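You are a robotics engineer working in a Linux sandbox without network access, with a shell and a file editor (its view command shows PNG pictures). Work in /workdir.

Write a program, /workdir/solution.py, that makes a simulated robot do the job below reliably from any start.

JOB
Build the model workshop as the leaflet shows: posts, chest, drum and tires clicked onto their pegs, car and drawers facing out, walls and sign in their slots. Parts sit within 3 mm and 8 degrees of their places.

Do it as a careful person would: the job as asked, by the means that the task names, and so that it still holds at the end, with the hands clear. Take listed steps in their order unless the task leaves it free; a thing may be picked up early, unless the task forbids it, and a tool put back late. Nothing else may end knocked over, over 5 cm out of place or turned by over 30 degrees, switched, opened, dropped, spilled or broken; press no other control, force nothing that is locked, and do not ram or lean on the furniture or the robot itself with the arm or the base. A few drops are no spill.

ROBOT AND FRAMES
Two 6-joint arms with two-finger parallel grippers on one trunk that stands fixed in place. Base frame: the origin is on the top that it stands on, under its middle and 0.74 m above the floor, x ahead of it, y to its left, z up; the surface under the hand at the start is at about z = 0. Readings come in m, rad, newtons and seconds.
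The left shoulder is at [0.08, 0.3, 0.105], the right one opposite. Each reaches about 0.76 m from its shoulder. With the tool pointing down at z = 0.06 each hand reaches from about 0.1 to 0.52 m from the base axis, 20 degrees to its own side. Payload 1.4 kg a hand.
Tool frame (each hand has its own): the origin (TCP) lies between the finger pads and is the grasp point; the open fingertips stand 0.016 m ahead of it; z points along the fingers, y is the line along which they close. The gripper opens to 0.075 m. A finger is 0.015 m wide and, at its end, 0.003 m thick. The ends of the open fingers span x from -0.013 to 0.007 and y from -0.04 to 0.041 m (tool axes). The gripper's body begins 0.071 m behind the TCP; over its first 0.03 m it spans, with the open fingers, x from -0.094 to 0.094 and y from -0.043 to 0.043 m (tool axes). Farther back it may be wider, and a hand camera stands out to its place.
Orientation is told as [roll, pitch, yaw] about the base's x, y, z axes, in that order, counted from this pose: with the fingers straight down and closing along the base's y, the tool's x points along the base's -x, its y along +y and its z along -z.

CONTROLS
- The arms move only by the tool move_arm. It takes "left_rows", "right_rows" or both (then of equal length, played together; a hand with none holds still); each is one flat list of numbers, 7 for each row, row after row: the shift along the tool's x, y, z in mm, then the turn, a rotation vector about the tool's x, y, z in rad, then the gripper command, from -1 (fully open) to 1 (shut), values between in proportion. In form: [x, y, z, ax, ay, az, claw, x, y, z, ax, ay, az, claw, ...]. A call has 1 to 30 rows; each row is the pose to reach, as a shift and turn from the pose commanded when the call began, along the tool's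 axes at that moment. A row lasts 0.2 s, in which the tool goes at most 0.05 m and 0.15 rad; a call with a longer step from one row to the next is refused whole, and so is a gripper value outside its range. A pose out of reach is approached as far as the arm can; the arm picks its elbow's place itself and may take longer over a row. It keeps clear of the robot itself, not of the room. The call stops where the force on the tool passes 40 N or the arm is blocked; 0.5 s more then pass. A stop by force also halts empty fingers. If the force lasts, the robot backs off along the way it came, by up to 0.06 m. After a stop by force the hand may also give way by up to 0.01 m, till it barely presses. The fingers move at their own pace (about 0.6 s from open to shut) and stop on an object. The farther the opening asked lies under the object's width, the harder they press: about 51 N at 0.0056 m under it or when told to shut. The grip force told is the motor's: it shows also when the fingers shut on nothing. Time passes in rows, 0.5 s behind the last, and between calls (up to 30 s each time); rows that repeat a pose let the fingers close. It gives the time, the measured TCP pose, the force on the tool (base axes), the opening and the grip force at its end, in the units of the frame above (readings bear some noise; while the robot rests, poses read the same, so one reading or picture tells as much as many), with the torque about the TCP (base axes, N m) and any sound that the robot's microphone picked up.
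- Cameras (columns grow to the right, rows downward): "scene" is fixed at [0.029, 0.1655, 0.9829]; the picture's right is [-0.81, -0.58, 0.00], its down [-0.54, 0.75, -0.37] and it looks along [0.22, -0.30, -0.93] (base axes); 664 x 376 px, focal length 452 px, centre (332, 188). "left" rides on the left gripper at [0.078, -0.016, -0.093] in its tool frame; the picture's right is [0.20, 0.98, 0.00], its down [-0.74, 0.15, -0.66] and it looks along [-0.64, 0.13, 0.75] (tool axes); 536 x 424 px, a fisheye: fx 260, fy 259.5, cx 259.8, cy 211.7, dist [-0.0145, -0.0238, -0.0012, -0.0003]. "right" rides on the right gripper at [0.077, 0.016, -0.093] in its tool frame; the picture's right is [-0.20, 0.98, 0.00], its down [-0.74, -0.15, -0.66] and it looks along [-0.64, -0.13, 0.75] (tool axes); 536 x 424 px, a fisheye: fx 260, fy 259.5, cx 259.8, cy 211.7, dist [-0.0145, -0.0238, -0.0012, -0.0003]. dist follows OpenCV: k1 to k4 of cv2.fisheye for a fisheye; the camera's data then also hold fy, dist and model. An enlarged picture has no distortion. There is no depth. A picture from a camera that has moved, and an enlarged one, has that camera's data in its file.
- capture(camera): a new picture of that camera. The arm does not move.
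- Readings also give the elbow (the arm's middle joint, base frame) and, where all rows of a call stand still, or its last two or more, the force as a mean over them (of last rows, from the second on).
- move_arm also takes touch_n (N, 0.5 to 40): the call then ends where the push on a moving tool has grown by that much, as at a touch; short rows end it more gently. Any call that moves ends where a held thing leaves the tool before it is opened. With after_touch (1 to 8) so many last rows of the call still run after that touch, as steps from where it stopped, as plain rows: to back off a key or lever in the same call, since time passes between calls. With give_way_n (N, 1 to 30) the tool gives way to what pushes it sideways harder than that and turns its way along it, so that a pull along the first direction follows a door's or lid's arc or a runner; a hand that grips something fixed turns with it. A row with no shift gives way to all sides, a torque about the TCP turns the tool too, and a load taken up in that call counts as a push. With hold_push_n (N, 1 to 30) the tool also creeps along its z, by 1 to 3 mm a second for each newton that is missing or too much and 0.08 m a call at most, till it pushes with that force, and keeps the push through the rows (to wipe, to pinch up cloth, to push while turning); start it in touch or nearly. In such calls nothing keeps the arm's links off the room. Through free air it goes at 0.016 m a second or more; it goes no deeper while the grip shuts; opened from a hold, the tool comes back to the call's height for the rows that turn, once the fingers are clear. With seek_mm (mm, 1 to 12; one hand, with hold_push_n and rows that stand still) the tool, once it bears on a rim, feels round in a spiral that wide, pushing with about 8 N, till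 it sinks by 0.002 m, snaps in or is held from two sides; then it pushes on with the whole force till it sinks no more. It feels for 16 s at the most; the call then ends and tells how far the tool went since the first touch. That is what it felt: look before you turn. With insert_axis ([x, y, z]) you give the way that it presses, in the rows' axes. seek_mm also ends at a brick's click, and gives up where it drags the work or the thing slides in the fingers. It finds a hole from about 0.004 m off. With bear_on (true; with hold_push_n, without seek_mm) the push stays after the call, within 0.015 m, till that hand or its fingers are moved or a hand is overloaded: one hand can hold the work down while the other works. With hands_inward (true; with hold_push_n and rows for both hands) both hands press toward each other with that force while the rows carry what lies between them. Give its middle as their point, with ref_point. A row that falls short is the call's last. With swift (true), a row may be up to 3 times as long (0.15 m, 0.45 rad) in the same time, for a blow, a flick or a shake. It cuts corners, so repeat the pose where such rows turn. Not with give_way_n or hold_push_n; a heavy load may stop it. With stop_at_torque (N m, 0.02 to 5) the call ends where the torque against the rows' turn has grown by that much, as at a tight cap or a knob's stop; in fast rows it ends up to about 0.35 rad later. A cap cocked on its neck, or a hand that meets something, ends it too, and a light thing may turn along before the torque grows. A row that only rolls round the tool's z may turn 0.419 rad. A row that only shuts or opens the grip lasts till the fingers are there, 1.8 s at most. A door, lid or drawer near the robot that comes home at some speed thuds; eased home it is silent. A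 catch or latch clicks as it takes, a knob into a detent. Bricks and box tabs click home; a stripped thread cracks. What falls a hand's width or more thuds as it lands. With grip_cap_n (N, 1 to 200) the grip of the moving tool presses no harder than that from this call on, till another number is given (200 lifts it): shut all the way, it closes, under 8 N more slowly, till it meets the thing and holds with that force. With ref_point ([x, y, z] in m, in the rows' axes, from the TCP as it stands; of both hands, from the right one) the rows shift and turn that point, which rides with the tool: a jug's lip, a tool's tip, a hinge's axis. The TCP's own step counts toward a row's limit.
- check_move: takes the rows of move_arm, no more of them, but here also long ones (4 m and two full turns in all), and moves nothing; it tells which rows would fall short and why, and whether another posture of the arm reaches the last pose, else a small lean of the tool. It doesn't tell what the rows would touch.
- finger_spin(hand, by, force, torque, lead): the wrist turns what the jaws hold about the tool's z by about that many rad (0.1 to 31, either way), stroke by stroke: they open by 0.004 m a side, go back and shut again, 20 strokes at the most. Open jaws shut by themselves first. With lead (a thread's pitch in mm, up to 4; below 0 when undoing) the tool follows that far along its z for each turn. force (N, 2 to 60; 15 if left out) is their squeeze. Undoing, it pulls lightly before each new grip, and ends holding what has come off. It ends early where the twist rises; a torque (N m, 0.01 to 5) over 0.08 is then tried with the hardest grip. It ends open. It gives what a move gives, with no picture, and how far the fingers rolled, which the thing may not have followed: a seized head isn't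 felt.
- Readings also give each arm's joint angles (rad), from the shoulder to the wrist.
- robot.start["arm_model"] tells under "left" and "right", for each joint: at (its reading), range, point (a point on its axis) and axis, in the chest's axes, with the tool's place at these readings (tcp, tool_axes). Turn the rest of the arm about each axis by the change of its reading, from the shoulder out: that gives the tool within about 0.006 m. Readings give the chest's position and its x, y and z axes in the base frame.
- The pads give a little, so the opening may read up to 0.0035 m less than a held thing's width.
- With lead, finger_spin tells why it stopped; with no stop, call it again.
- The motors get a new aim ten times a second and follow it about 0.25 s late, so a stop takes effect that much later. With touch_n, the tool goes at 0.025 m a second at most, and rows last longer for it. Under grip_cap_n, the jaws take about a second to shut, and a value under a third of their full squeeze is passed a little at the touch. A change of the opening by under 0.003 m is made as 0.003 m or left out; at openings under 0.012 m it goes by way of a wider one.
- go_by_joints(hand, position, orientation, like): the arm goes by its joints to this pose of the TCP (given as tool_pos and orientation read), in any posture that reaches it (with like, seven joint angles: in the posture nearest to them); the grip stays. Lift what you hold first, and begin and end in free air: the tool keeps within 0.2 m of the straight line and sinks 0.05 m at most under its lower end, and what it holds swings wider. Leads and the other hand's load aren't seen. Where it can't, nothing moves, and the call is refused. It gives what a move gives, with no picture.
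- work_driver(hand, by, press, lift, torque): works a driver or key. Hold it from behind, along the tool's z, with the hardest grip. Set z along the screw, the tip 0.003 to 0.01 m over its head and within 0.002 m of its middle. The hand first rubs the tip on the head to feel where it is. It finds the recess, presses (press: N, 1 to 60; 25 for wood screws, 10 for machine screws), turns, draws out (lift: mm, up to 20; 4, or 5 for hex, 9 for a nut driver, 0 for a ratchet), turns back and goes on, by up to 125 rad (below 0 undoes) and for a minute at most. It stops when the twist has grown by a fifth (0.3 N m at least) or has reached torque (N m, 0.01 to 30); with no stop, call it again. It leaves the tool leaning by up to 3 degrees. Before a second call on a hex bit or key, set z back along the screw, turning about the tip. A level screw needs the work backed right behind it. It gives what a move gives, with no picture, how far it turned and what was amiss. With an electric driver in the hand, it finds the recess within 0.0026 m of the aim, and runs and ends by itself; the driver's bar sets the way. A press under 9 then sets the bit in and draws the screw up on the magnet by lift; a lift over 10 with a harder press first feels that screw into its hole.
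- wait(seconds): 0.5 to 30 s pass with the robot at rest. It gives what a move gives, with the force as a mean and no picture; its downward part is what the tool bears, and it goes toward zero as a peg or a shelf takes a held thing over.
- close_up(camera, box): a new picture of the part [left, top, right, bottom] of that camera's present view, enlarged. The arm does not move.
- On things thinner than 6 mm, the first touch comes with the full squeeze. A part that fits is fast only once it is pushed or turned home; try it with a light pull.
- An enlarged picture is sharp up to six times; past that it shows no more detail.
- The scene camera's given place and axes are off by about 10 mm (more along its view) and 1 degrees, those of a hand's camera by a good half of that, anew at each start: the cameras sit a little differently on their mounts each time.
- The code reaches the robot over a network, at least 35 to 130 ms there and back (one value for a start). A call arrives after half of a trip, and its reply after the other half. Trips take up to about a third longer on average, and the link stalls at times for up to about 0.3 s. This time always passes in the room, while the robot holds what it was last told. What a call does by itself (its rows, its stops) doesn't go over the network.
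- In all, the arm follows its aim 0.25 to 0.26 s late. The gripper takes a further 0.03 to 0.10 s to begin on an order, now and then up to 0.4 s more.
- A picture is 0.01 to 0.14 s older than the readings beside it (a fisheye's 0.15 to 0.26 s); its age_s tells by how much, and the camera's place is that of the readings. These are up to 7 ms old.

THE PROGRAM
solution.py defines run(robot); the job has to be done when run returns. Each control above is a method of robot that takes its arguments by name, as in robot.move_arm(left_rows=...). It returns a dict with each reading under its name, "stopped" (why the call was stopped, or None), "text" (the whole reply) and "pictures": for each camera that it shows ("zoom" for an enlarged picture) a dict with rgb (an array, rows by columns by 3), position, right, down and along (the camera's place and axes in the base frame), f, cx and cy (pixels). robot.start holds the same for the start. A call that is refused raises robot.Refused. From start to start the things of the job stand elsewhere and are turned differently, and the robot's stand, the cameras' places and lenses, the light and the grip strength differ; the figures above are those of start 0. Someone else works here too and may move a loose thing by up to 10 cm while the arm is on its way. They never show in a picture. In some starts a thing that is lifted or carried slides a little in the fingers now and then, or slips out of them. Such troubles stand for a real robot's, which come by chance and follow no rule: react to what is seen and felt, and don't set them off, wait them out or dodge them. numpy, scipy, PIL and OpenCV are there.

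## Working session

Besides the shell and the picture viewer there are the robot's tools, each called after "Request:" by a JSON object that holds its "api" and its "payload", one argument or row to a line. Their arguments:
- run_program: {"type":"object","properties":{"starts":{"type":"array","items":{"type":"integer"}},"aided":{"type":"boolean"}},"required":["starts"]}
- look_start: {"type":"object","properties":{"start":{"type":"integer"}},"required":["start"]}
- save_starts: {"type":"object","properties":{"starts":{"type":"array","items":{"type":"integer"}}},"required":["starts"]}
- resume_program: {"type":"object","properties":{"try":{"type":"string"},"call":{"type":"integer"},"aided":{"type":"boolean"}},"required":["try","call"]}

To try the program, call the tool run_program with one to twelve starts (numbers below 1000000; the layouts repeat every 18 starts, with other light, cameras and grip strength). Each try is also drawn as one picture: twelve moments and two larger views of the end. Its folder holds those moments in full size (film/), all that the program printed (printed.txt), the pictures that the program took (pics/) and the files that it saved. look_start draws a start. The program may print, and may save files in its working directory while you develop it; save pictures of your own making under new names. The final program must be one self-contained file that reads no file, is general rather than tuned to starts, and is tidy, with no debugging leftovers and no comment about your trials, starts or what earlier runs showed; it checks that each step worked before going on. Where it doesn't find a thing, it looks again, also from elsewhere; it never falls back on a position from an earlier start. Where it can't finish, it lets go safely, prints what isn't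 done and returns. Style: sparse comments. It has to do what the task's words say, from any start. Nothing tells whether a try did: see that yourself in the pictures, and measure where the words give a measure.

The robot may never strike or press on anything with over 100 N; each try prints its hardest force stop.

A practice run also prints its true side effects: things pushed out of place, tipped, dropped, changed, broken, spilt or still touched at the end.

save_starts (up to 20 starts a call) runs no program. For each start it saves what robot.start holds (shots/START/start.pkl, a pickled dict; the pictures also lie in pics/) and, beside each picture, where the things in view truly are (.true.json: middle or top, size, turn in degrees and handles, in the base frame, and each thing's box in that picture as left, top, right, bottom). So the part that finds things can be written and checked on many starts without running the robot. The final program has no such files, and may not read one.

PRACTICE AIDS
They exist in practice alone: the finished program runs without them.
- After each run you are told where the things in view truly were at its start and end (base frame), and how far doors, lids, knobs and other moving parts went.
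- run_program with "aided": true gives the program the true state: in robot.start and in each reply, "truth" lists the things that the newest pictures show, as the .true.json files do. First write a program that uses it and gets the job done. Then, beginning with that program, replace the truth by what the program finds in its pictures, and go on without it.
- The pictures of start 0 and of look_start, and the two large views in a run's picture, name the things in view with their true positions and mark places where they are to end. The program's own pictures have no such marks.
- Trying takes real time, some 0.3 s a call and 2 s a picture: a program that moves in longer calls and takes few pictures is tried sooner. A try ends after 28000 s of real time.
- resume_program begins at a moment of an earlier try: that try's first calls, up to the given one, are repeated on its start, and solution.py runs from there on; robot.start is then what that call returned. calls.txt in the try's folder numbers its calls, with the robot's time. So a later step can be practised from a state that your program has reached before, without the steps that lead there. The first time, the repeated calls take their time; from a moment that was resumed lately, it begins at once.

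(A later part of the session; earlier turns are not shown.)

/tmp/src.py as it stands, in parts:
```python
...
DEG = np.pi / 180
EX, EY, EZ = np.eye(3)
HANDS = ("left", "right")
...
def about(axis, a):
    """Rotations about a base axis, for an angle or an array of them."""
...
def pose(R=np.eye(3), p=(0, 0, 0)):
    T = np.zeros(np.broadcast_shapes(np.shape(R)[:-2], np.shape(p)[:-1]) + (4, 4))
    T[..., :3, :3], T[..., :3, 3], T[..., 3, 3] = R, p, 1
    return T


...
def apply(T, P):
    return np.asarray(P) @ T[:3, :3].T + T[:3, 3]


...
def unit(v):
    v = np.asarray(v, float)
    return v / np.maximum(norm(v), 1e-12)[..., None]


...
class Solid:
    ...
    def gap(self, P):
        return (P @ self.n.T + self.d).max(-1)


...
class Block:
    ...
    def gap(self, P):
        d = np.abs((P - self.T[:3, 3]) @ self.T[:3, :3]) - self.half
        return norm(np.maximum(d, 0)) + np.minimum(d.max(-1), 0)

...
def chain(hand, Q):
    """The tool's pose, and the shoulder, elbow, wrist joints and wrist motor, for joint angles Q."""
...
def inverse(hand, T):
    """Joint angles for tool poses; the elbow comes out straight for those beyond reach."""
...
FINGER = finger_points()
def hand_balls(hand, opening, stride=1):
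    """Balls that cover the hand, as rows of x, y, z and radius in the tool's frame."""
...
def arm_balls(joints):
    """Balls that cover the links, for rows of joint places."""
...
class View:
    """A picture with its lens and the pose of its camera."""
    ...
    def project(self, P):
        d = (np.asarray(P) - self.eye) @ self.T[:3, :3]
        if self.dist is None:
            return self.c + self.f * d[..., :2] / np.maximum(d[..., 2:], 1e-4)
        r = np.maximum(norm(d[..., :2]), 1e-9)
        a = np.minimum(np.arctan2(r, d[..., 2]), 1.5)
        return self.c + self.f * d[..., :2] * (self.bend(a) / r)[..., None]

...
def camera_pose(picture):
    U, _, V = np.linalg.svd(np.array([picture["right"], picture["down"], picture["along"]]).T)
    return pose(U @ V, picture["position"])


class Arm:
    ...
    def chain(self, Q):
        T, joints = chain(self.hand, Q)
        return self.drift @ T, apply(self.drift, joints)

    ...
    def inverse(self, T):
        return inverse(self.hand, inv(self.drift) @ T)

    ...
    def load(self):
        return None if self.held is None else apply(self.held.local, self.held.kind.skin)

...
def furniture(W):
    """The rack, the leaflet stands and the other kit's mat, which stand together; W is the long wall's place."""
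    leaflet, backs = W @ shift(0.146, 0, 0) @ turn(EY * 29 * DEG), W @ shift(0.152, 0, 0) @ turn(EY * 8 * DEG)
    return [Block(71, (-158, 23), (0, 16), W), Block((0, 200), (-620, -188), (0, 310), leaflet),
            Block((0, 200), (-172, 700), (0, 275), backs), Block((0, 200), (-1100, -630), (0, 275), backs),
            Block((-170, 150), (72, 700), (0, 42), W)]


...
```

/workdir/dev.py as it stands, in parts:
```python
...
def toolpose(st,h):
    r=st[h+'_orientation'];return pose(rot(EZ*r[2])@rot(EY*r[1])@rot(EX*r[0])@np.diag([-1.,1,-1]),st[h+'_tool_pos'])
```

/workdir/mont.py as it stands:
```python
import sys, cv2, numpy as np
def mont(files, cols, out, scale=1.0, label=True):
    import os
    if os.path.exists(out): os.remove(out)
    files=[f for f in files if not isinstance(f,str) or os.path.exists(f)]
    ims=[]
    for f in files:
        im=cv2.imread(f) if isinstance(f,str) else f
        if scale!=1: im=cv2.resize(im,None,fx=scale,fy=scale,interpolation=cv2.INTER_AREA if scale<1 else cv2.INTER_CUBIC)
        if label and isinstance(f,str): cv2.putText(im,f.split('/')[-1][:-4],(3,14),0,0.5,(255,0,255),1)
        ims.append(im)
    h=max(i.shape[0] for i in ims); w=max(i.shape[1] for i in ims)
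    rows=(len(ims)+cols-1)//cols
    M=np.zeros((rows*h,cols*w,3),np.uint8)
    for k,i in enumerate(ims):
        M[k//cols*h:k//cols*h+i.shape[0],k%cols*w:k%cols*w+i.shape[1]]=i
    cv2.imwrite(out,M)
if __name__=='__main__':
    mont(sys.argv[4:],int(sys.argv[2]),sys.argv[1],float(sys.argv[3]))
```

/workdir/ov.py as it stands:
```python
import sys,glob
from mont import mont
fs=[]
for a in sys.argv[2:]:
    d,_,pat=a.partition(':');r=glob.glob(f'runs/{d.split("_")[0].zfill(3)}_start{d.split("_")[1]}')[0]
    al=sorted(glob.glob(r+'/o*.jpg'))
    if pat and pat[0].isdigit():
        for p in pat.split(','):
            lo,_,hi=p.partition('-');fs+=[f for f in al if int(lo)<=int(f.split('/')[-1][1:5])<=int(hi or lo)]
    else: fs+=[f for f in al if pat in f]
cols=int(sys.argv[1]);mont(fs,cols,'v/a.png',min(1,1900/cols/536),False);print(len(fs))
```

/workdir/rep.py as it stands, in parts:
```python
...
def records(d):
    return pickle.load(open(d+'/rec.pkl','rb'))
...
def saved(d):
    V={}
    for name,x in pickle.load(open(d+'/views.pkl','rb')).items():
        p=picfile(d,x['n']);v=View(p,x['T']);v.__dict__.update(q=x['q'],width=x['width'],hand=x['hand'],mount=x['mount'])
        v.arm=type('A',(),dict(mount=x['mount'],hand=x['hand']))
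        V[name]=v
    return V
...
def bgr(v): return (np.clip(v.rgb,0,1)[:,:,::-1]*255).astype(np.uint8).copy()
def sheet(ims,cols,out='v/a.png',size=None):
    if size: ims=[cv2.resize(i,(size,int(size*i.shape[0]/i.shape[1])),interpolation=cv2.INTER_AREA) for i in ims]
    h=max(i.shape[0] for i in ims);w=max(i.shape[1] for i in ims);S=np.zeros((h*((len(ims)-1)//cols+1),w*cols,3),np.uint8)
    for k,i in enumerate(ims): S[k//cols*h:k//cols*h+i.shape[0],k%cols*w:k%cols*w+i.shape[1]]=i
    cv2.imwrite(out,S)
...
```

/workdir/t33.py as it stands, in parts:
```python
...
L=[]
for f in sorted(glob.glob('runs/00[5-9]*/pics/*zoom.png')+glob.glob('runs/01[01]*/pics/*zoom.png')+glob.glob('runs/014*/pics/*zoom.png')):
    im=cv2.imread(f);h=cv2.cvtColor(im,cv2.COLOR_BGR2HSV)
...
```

```bash
cd /workdir; awk -F'[][ ]' '$2>=500 && $2<=548' runs/014_start7/log.txt | cut -c1-200; python3 ov.py 5 14_7:520-575
```

```text
[503 819s] shut 4.2 [-0.34 -0.29 -0.23 -0.01 -0.06 -0.05]
[503 819s] both [-2.4  0.9 -2. ] [1.1 0.4 0.1]
[506 828s] ==== side wall right hand 3.8 (16, 15) (2, 30) tilt 48.76807895512773
[508 832s] gauge share 0.58 n 77 [-0.31 -0.28 -0.83  0.   -0.04 -0.57]
[510 836s] meet share 0.27 n 119 [ 1.83 -3.47 -0.81 -0.35 -0.22 -0.79]
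[512 838s] meet share 0.36 n 161 [ 1.56 -2.8  -0.38 -0.08 -0.19 -0.55]
[518 844s] shut 4.2 [ 0.07  0.29 -0.29 -0.18  0.24  0.1 ]
[518 844s] both [-1.9 -2.3 -0.5] [-2.2  1.2 -0.7]
[521 853s] ==== side wall left seat 0.2 (2, 30) (2, 30) tilt 0.12479709185582934
[524 861s] slab share 0.50 n 93 [ 1.37  0.99 -1.55 -0.06 -0.01  0.08]
[524 861s] TROUBLE the slab is not where it was
[526 863s] slab 0.3740887938158421
[526 863s] ==== side wall left seat 0.2 (2, 30) (2, 30) tilt 0.12479709185582934
[528 865s] slab share 0.50 n 91 [ 0.4   0.15 -1.11 -0.11  0.   -0.14]
[528 865s] TROUBLE the slab is not where it was
[530 867s] slab 0.3630162396624493
[530 867s] ==== side wall left seat 0.2 (2, 30) (2, 30) tilt 0.12479709185582934
[532 869s] slab share 0.49 n 88 [ 0.7   0.67 -1.03 -0.22 -0.05 -0.06]
[532 869s] TROUBLE the slab is not where it was
[534 870s] slab 0.35563129420714135
[534 870s] ==== side wall left seat 0.2 (2, 30) (2, 30) tilt 0.12479709185582934
[536 873s] slab share 0.53 n 65 [ 0.81  0.32 -1.19  0.02  0.04  0.09]
[536 873s] TROUBLE the slab is not where it was
[538 875s] slab 0.3798259048873058
[538 875s] ==== side wall left hand 8.0 (5, 30) (15, 15) tilt 78.27879843793015
[541 886s] relook share 0.82 n 158 [ 0.32 -0.5   0.1  -1.52 -0.03  0.14]
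[548 894s] shut 4.2 [-0.19  1.46  0.29  0.03  0.09 -0.42]
11
```

View /workdir/v/a.png

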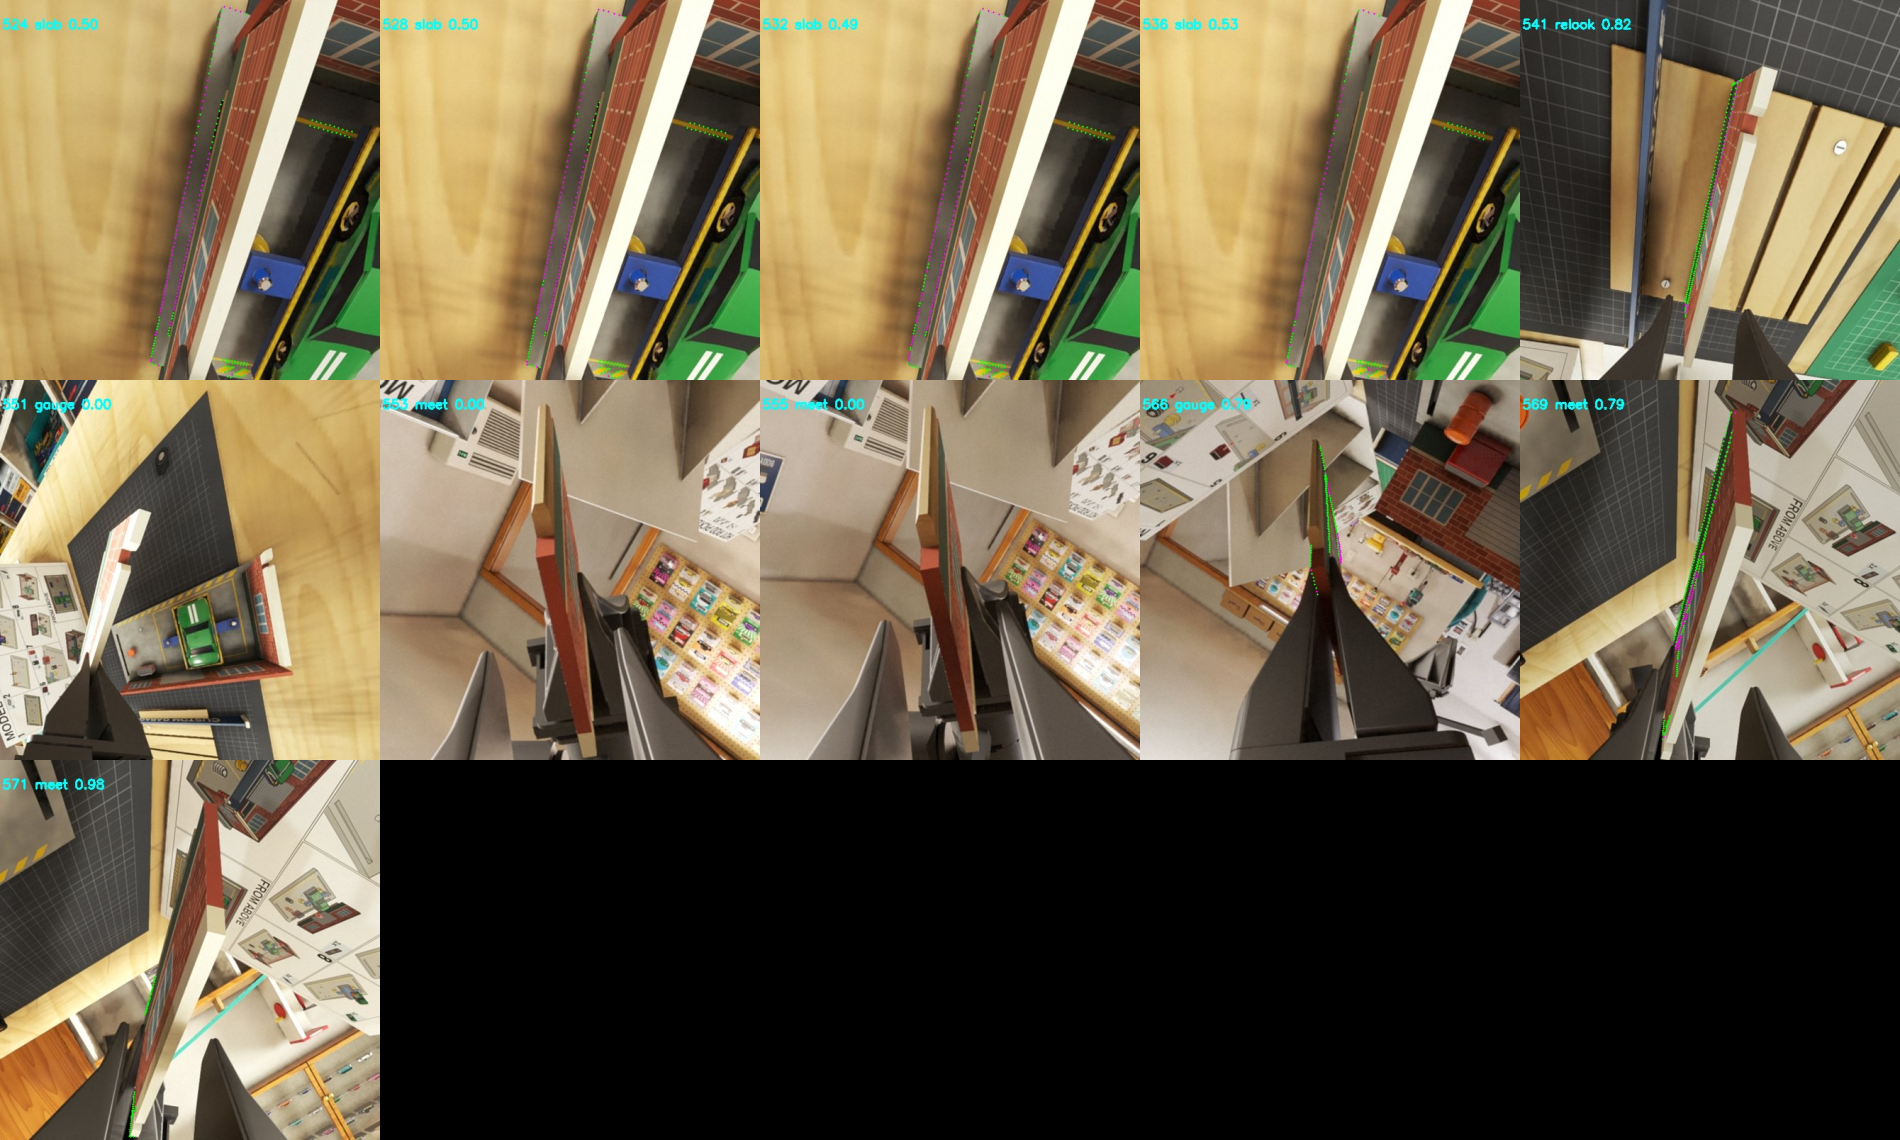

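```bash
cd /workdir; cat > t36.py <<'E'
from rep import *
import re,collections
C=collections.Counter()
for d in sorted(glob.glob('runs/014*')):
    for n,(name,k,r) in enumerate(records(d)):
        for l in r.get('text','').split('\n'):
            if re.match(r'^(left|right)_|^clock|^chest|^picture|^$',l): continue
            key=re.sub(r'[-\d.]+','#',l)[:170];C[key]+=1
            if 'lean' in l or 'block' in l: print(d,n,l[:200])
for k,v in C.most_common(25): print(v,k)
E
python3 t36.py; tail -5 runs/014_start7/printed.txt; tail -12 runs/014_start7/log.txt | cut -c1-200
```

```text
runs/014_start7 440 the right forearm leant on something, up to 7 N
runs/014_start7 441 the right forearm leant on something, up to 19 N
runs/014_start7 441 stopped in row 4 (right hand): the arm was blocked; the commanded pose is now the measured one
1543 right joints allow a turn about the tool's z of: [#, #]
1149 left joints allow a turn about the tool's z of: [#, #]
858 # times; it has an f, cx and cy of its own
265 stops so far: #, the hardest at # N
131 stops so far: #
58 taken
16 the left tool went since the first touch: [#, #, #]
13 heard: snap
8 the right tool went since the first touch: [#, #, #]
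4 stopped in row # (left hand): it sank and bears again, or is held from two sides; the commanded pose is now the measured one
2 heard: thud
2 stopped in row # (right hand): it sank and bears again, or is held from two sides; the commanded pose is now the measured one
2 the right forearm leant on something, up to # N
1 stopped in row # (right hand): the held thing left the tool; the commanded pose is now the measured one
1 stopped in row # (right hand): the force on the tool passed its limit at # N (the readings are from after the stop); the commanded pose is now the measured one
1 left hand out of reach, approached as far as the arm can: row # (row #: the arm can't take that pose from this posture; short by # m and # rad)
1 stopped in row # (left hand): the force on the tool passed its limit at # N (the readings are from after the stop); the commanded pose is now the measured one
1 stopped in row # (right hand): the arm was blocked; the commanded pose is now the measured one
[606 984s] gate [-0.42 -0.36 14.39 -0.14 -0.03 -0.2 ]
[607 986s] press 6 {} [ -3.6   -0.1  -18.7   -0.19   0.97  -0.12] [ 0.9 -0.1  4.7] ['clock: 986.5', 'chest position: [0.0002, -0.0001, 0.105]', 'chest axes: [[1.0, 0.0, 0.0], [0.0, 1.0, 0.0], [0.0, 0.
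[607 986s] light [-4.44 -0.55 -4.79 -0.28  0.95 -0.33]
[608 989s] press 6 {} [-1.48  0.2  -3.3  -0.12  0.4   0.05] [ 2.2 -1.9  7.3] ['clock: 989.0', 'chest position: [0.0002, -0.0001, 0.105]', 'chest axes: [[1.0, 0.0, 0.0], [0.0, 1.0, 0.0], [0.0, 0.0, 1.0
[608 989s] after [-6.12 -0.33 -8.3  -0.38  1.36 -0.29] [ 2.2 -1.9  7.3]
[609 989s] gauge share 0.75 n 35 [-0.04  0.03  0.28  0.15  1.77 -0.29]
[610 989s] slab share 0.91 n 273 [-0.52 -0.72 -0.41  0.18  0.03 -0.28]
[610 989s] seen [-6.25  0.55 -8.79 -0.78  3.11  0.22]
[611 991s] opened [ 4.91 -1.4  -2.41  0.14 -1.26  0.05] [ 1.4 -1.2  1. ]
[613 993s] slab share 0.91 n 342 [-0.69 -0.47 -0.18 -0.25 -0.03  0.02]
[614 993s] seated share 0.35 n 9 [ 0.01 -0.35 -0.02 -0.74  0.03  0.22]
[615 997s] real 1134.8314232826233
```

```bash
cd /workdir; awk -F'[][ ]' '$2>=418 && $2<=470' runs/014_start7/log.txt | cut -c1-150; cat > t36.py <<'E'
from rep import *
R=records('runs/014_start7')
for n in range(437,444):
    name,k,r=R[n];print(n,name,[x for x in k],{a:b for a,b in k.items() if 'rows' not in a},r.get('right_joint angles'),r.get('right_tool_pos'),r.get('right_elbow'),r.get('left_tool_pos'))
print([ (t['name'],t['centre'],t['yaw']) for t in R[0][2]['truth'] if 'slab' in t['name'] or 'long' in t['name']])
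E
python3 t36.py
```

```text
[423 690s] shut 14.3 [ 1.39 -0.04  1.42 -0.04 -0.03  0.19]
[426 697s] slab share 1.00 n 396 [-0.62  1.55 -1.25 -0.33 -0.24  0.16]
[427 697s] gauge share 0.88 n 130 [ 0.74  0.74 -1.01 -0.09 -0.85  0.39]
[427 697s] off [ 0.93 -2.58 24.98 -0.62 -0.41 -0.48]
[433 703s] slab share 0.98 n 364 [-0.87  0.    0.64  0.03 -0.02  0.03]
[434 703s] gauge share 0.75 n 108 [ 0.07 -0.33  0.09  0.27 -0.08 -0.14]
[434 703s] off [ 0.34  0.05  8.54 -0.01  0.03  0.38]
[439 709s] gate [0.18 0.08 9.29 0.17 0.11 0.04]
[440 711s] press 6 {} [ 0.47  0.3  -6.51 -0.   -0.    0.  ] [-1.9 -4.5  6.9] ['clock: 711.2', 'the right forearm leant on something, up to 7 N', 'ches
[440 711s] light [0.66 0.34 2.78 0.17 0.11 0.04]
[441 712s] STOP stopped in row 4 (right hand): the arm was blocked; the commanded pose is now the measured
[441 712s] press 28 {} [ 0.15 -0.35  1.73  1.94  1.92 -0.52] [ 4.9 -1.6  3.5] ['clock: 712.4', 'the right forearm leant on something, up to 19 N', 'ch
[441 712s] after [ 0.23  0.76  4.97  2.21  1.93 -0.48] [ 4.9 -1.6  3.5]
[442 712s] gauge share 0.76 n 120 [ 0.43  0.03  0.26  0.49 -1.2   0.34]
[443 712s] slab share 0.97 n 361 [-0.34  0.58 -0.64 -0.02  0.03  0.13]
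[443 712s] seen [ 0.33 -0.07  5.57  0.89  1.8  -0.51]
[444 715s] opened [-1.1   0.63 -2.35  0.1  -0.13  0.12] [3.4 0.6 0.7]
[446 716s] slab share 1.00 n 356 [ 1.57 -0.65  1.54 -0.07 -0.2   0.07]
[447 716s] seated share 0.82 n 181 [ 0.45  0.06  5.33  0.08  0.53 -0.41]
[447 716s] ==== long wall left seat 0.0 (0, 30) (0, 30) tilt 0.23035688814392238
[450 724s] relook share 0.59 n 254 [ 0.61  0.15 -0.13 -0.12 -0.09  0.04]
[457 732s] shut 4.2 [-0.17  1.15 -0.23  0.09  0.06  0.08]
[460 740s] slab share 1.00 n 187 [-0.56 -1.35 -2.23  0.02  0.11 -0.51]
[461 740s] gauge share 0.74 n 171 [ 0.14 -0.18 -1.01  0.32 -0.68 -0.26]
[461 740s] off [ 0.25 -0.06 27.76 -0.72 -0.81  0.56]
[467 745s] slab share 1.00 n 83 [-0.78  0.33  2.24  0.09  0.09  0.02]
[468 745s] gauge share 0.75 n 174 [ 0.29  0.26 -0.76  0.15 -0.34  0.1 ]
[468 745s] off [ 1.12 -0.11 10.97 -0.14 -0.43 -0.25]
437 move_arm ['right_rows'] {} [0.518, 0.901, 0.0, 1.101, 1.089, 0.829, 1.492] [0.4047, 0.0634, 0.0542] [0.257, -0.187, 0.2691] [0.2204, 0.3864, 0.216]
438 move_arm ['right_rows'] {} [0.52, 0.901, 0.0, 1.103, 1.087, 0.829, 1.494] [0.404, 0.0638, 0.0535] [0.257, -0.187, 0.2691] [0.2204, 0.3864, 0.216]
439 move_arm ['right_rows'] {} [0.518, 0.906, 0.0, 1.1, 1.089, 0.826, 1.494] [0.4048, 0.0638, 0.0527] [0.2578, -0.187, 0.2681] [0.2204, 0.3864, 0.216]
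440 move_arm ['right_rows', 'hold_push_n', 'insert_axis'] {'hold_push_n': 6, 'insert_axis': [-0.684528366246982, -0.00678348302164666, 0.7289546626240431]} [0.52, 0.916, 0.0, 1.105, 1.073, 0.826, 1.492] [0.4053, 0.0642, 0.0462] [0.259, -0.1859, 0.2661] [0.2204, 0.3863, 0.216]
441 move_arm ['right_rows', 'hold_push_n', 'insert_axis'] {'hold_push_n': 28, 'insert_axis': [-0.6845138811612348, -0.006778584996120944, 0.7289683102049316]} [0.51, 0.925, 0.0, 1.112, 1.072, 0.78, 1.491] [0.4049, 0.0635, 0.0476] [0.2621, -0.187, 0.2638] [0.2205, 0.3864, 0.216]
442 close_up ['camera', 'box'] {'camera': 'right', 'box': [221, 151, 311, 241]} None None None None
443 close_up ['camera', 'box'] {'camera': 'right', 'box': [172, 102, 383, 313]} None None None None
[('workshop floor slab', [0.326, 0.055, 0.013], 3.0), ('long brick wall', [0.353, 0.374, 0.051], 2.0)]
```

```bash
cd /workdir; cat > t36.py <<'E'
from rep import *
R=records('runs/014_start7');r=R[440][2]
T=toolpose(r,'right');q=inverse('right',T);T,J=chain('right',q);print(q,J)
W=pose(about(2,2*DEG),(0.353,0.374,0));P,rad=arm_balls(J)
for b in furniture(W)[1:2]: print(np.round((b.gap(P)-rad)*1000),P[:,2]);h=hand_balls('right',0.016);print((b.gap(apply(T,h[:,:3]))-h[:,3]).min())
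print(T[:3,:3])
E
python3 t36.py; python3 - <<'E'
from mont import mont
mont(['runs/014_start7/film/08_643s.png','runs/014_start7/film/09_760s.png'],2,'v/a.png',1,False)
E
```

```text
[0.519 0.916 1.107 1.071 0.825 1.494] [[ 0.077 -0.29   0.105]
 [ 0.259 -0.186  0.266]
 [ 0.473 -0.064  0.213]
 [ 0.476 -0.062  0.139]
 [ 0.515 -0.04   0.141]]
[334. 317. 296. 237. 199. 166. 127.  87.  72.  55.  25.] [0.201 0.234 0.266 0.255 0.244 0.234 0.223 0.213 0.176 0.139 0.141]
0.027527649804275703
[[-0.458  0.835 -0.306]
 [ 0.582  0.542  0.607]
 [ 0.672  0.1   -0.734]]
```

View /workdir/v/a.png

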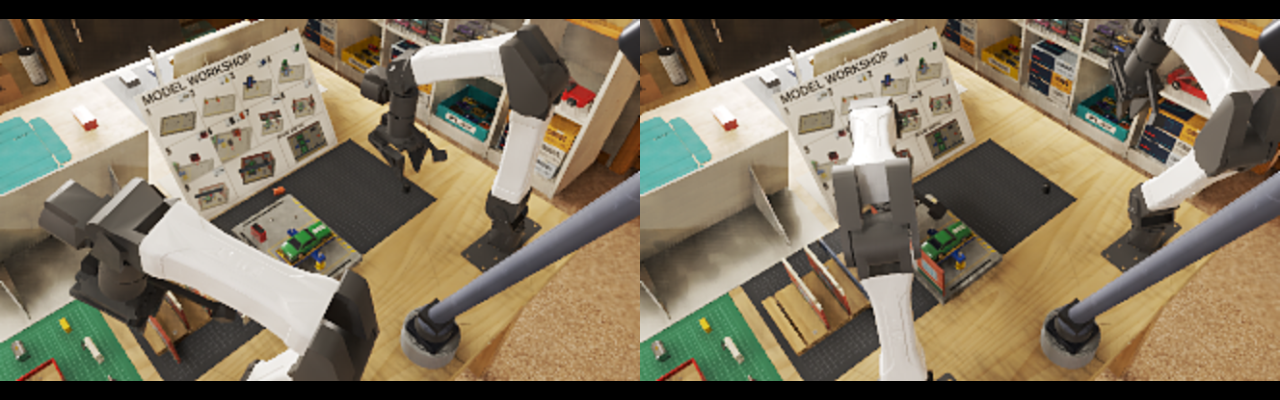

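```bash
cd /workdir; export OMP_NUM_THREADS=1 OPENBLAS_NUM_THREADS=1; cat > t37.py <<'E'
from rep import *
def wire(im,v,b,col=(255,0,255)):
    C=np.array(list(itertools.product(*[(-h,h) for h in b.half])))
    for i,j in itertools.combinations(range(8),2):
        if (C[i]!=C[j]).sum()==1:
            P=apply(b.T,np.linspace(C[i],C[j],60));P=P[(P-v.eye)@v.T[:3,2]>0.02]
            for u in v.project(P): cv2.circle(im,(int(u[0]),int(u[1])),1,col,-1)
if __name__=='__main__':
  ims=[]
  for r in ('014_start7','014_start0','014_start10','014_start14','014_start5','014_start1'):
    d='runs/'+r;t=[t for t in records(d)[0][2]['truth'] if 'long' in t['name']][0];W=pose(about(2,t['yaw']*DEG),t['centre'][:2]+[0])
    v=saved(d)['surveyright1'];im=bgr(v);wire(im,v,furniture(W)[1]);ims.append(im)
  sheet(ims,3)
E
python3 t37.py
```

```text
(no output)
```

View /workdir/v/a.png

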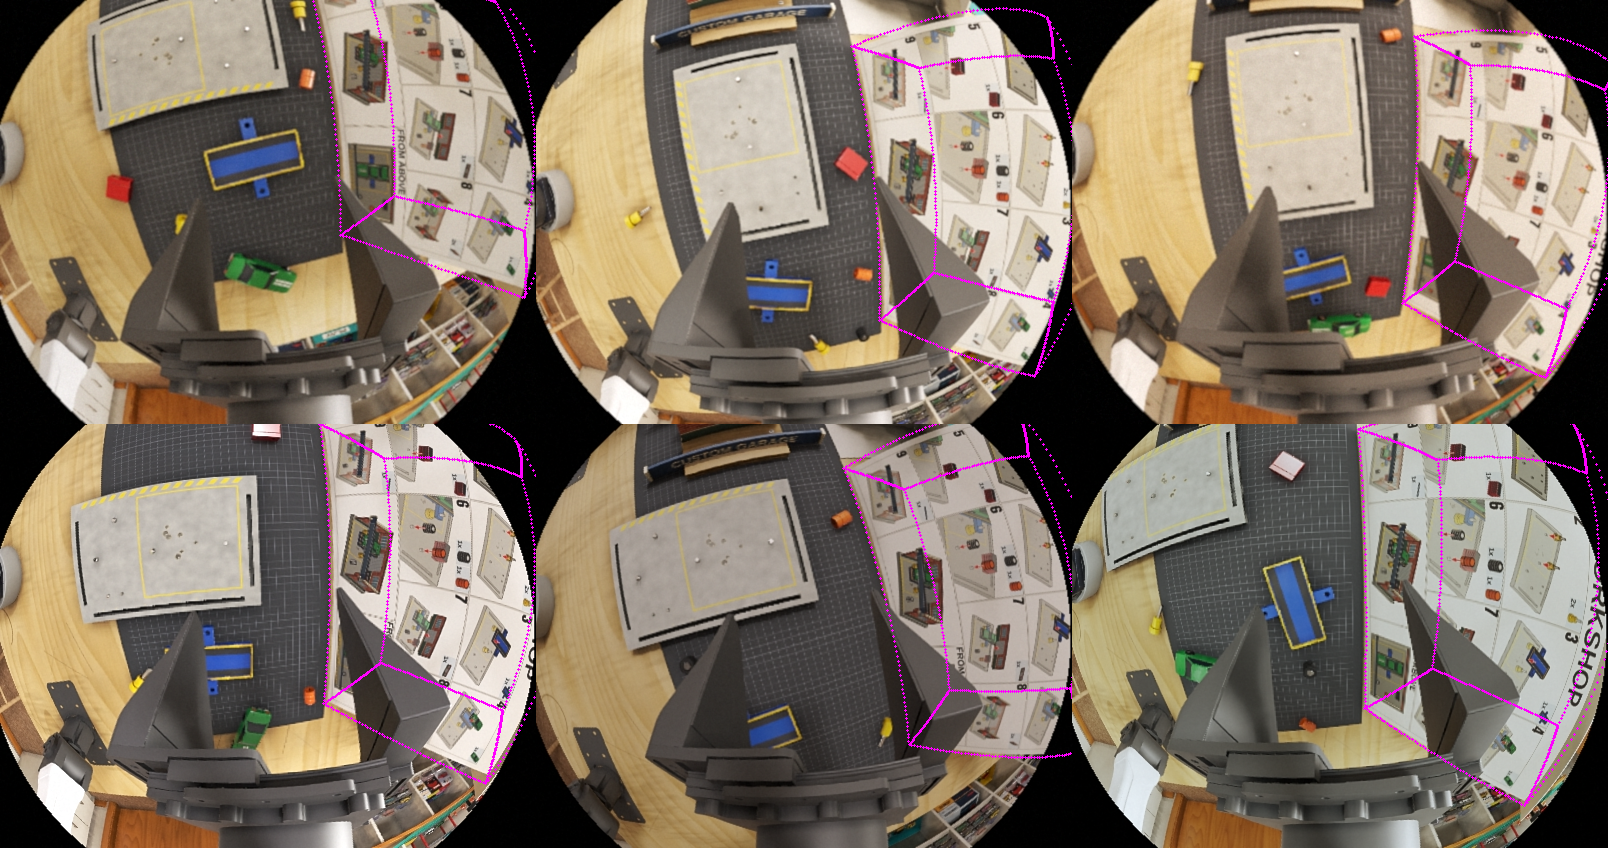

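```bash
cd /workdir; export OMP_NUM_THREADS=1 OPENBLAS_NUM_THREADS=1; cat > t38.py <<'E'
from rep import *
ims=[]
def balls(im,v,hand,q,sc):
    T,J=chain(hand,q);P,r=arm_balls(J);h=hand_balls(hand,0.075)[2*len(FINGER):]
    for p,rad in list(zip(P,r))[-5:]+list(zip(apply(T,h[:,:3]),h[:,3]))[16:20]:
        d=unit(p-v.eye);a=unit(np.cross(d,EZ));b=np.cross(d,a);t=np.linspace(0,6.28,70)[:,None]
        for u in v.project(p+rad*(a*np.cos(t)+b*np.sin(t)))*sc: cv2.circle(im,(int(u[0]),int(u[1])),1,(255,0,255),-1)
    return v.project(J[3])*sc
for st in (0,3,7):
    S=pickle.load(open(f'shots/{st}/start.pkl','rb'));p=S['pictures']['scene'];v=View(p,camera_pose(p));im=cv2.resize(bgr(v),None,fx=3,fy=3,interpolation=cv2.INTER_CUBIC)
    for h in HANDS:
        u=balls(im,v,h,inverse(h,toolpose(S,h)),3);ims.append(cv2.getRectSubPix(im,(600,600),tuple(map(float,u))))
sheet(ims,3)
E
python3 t38.py
```

```text
(no output)
```

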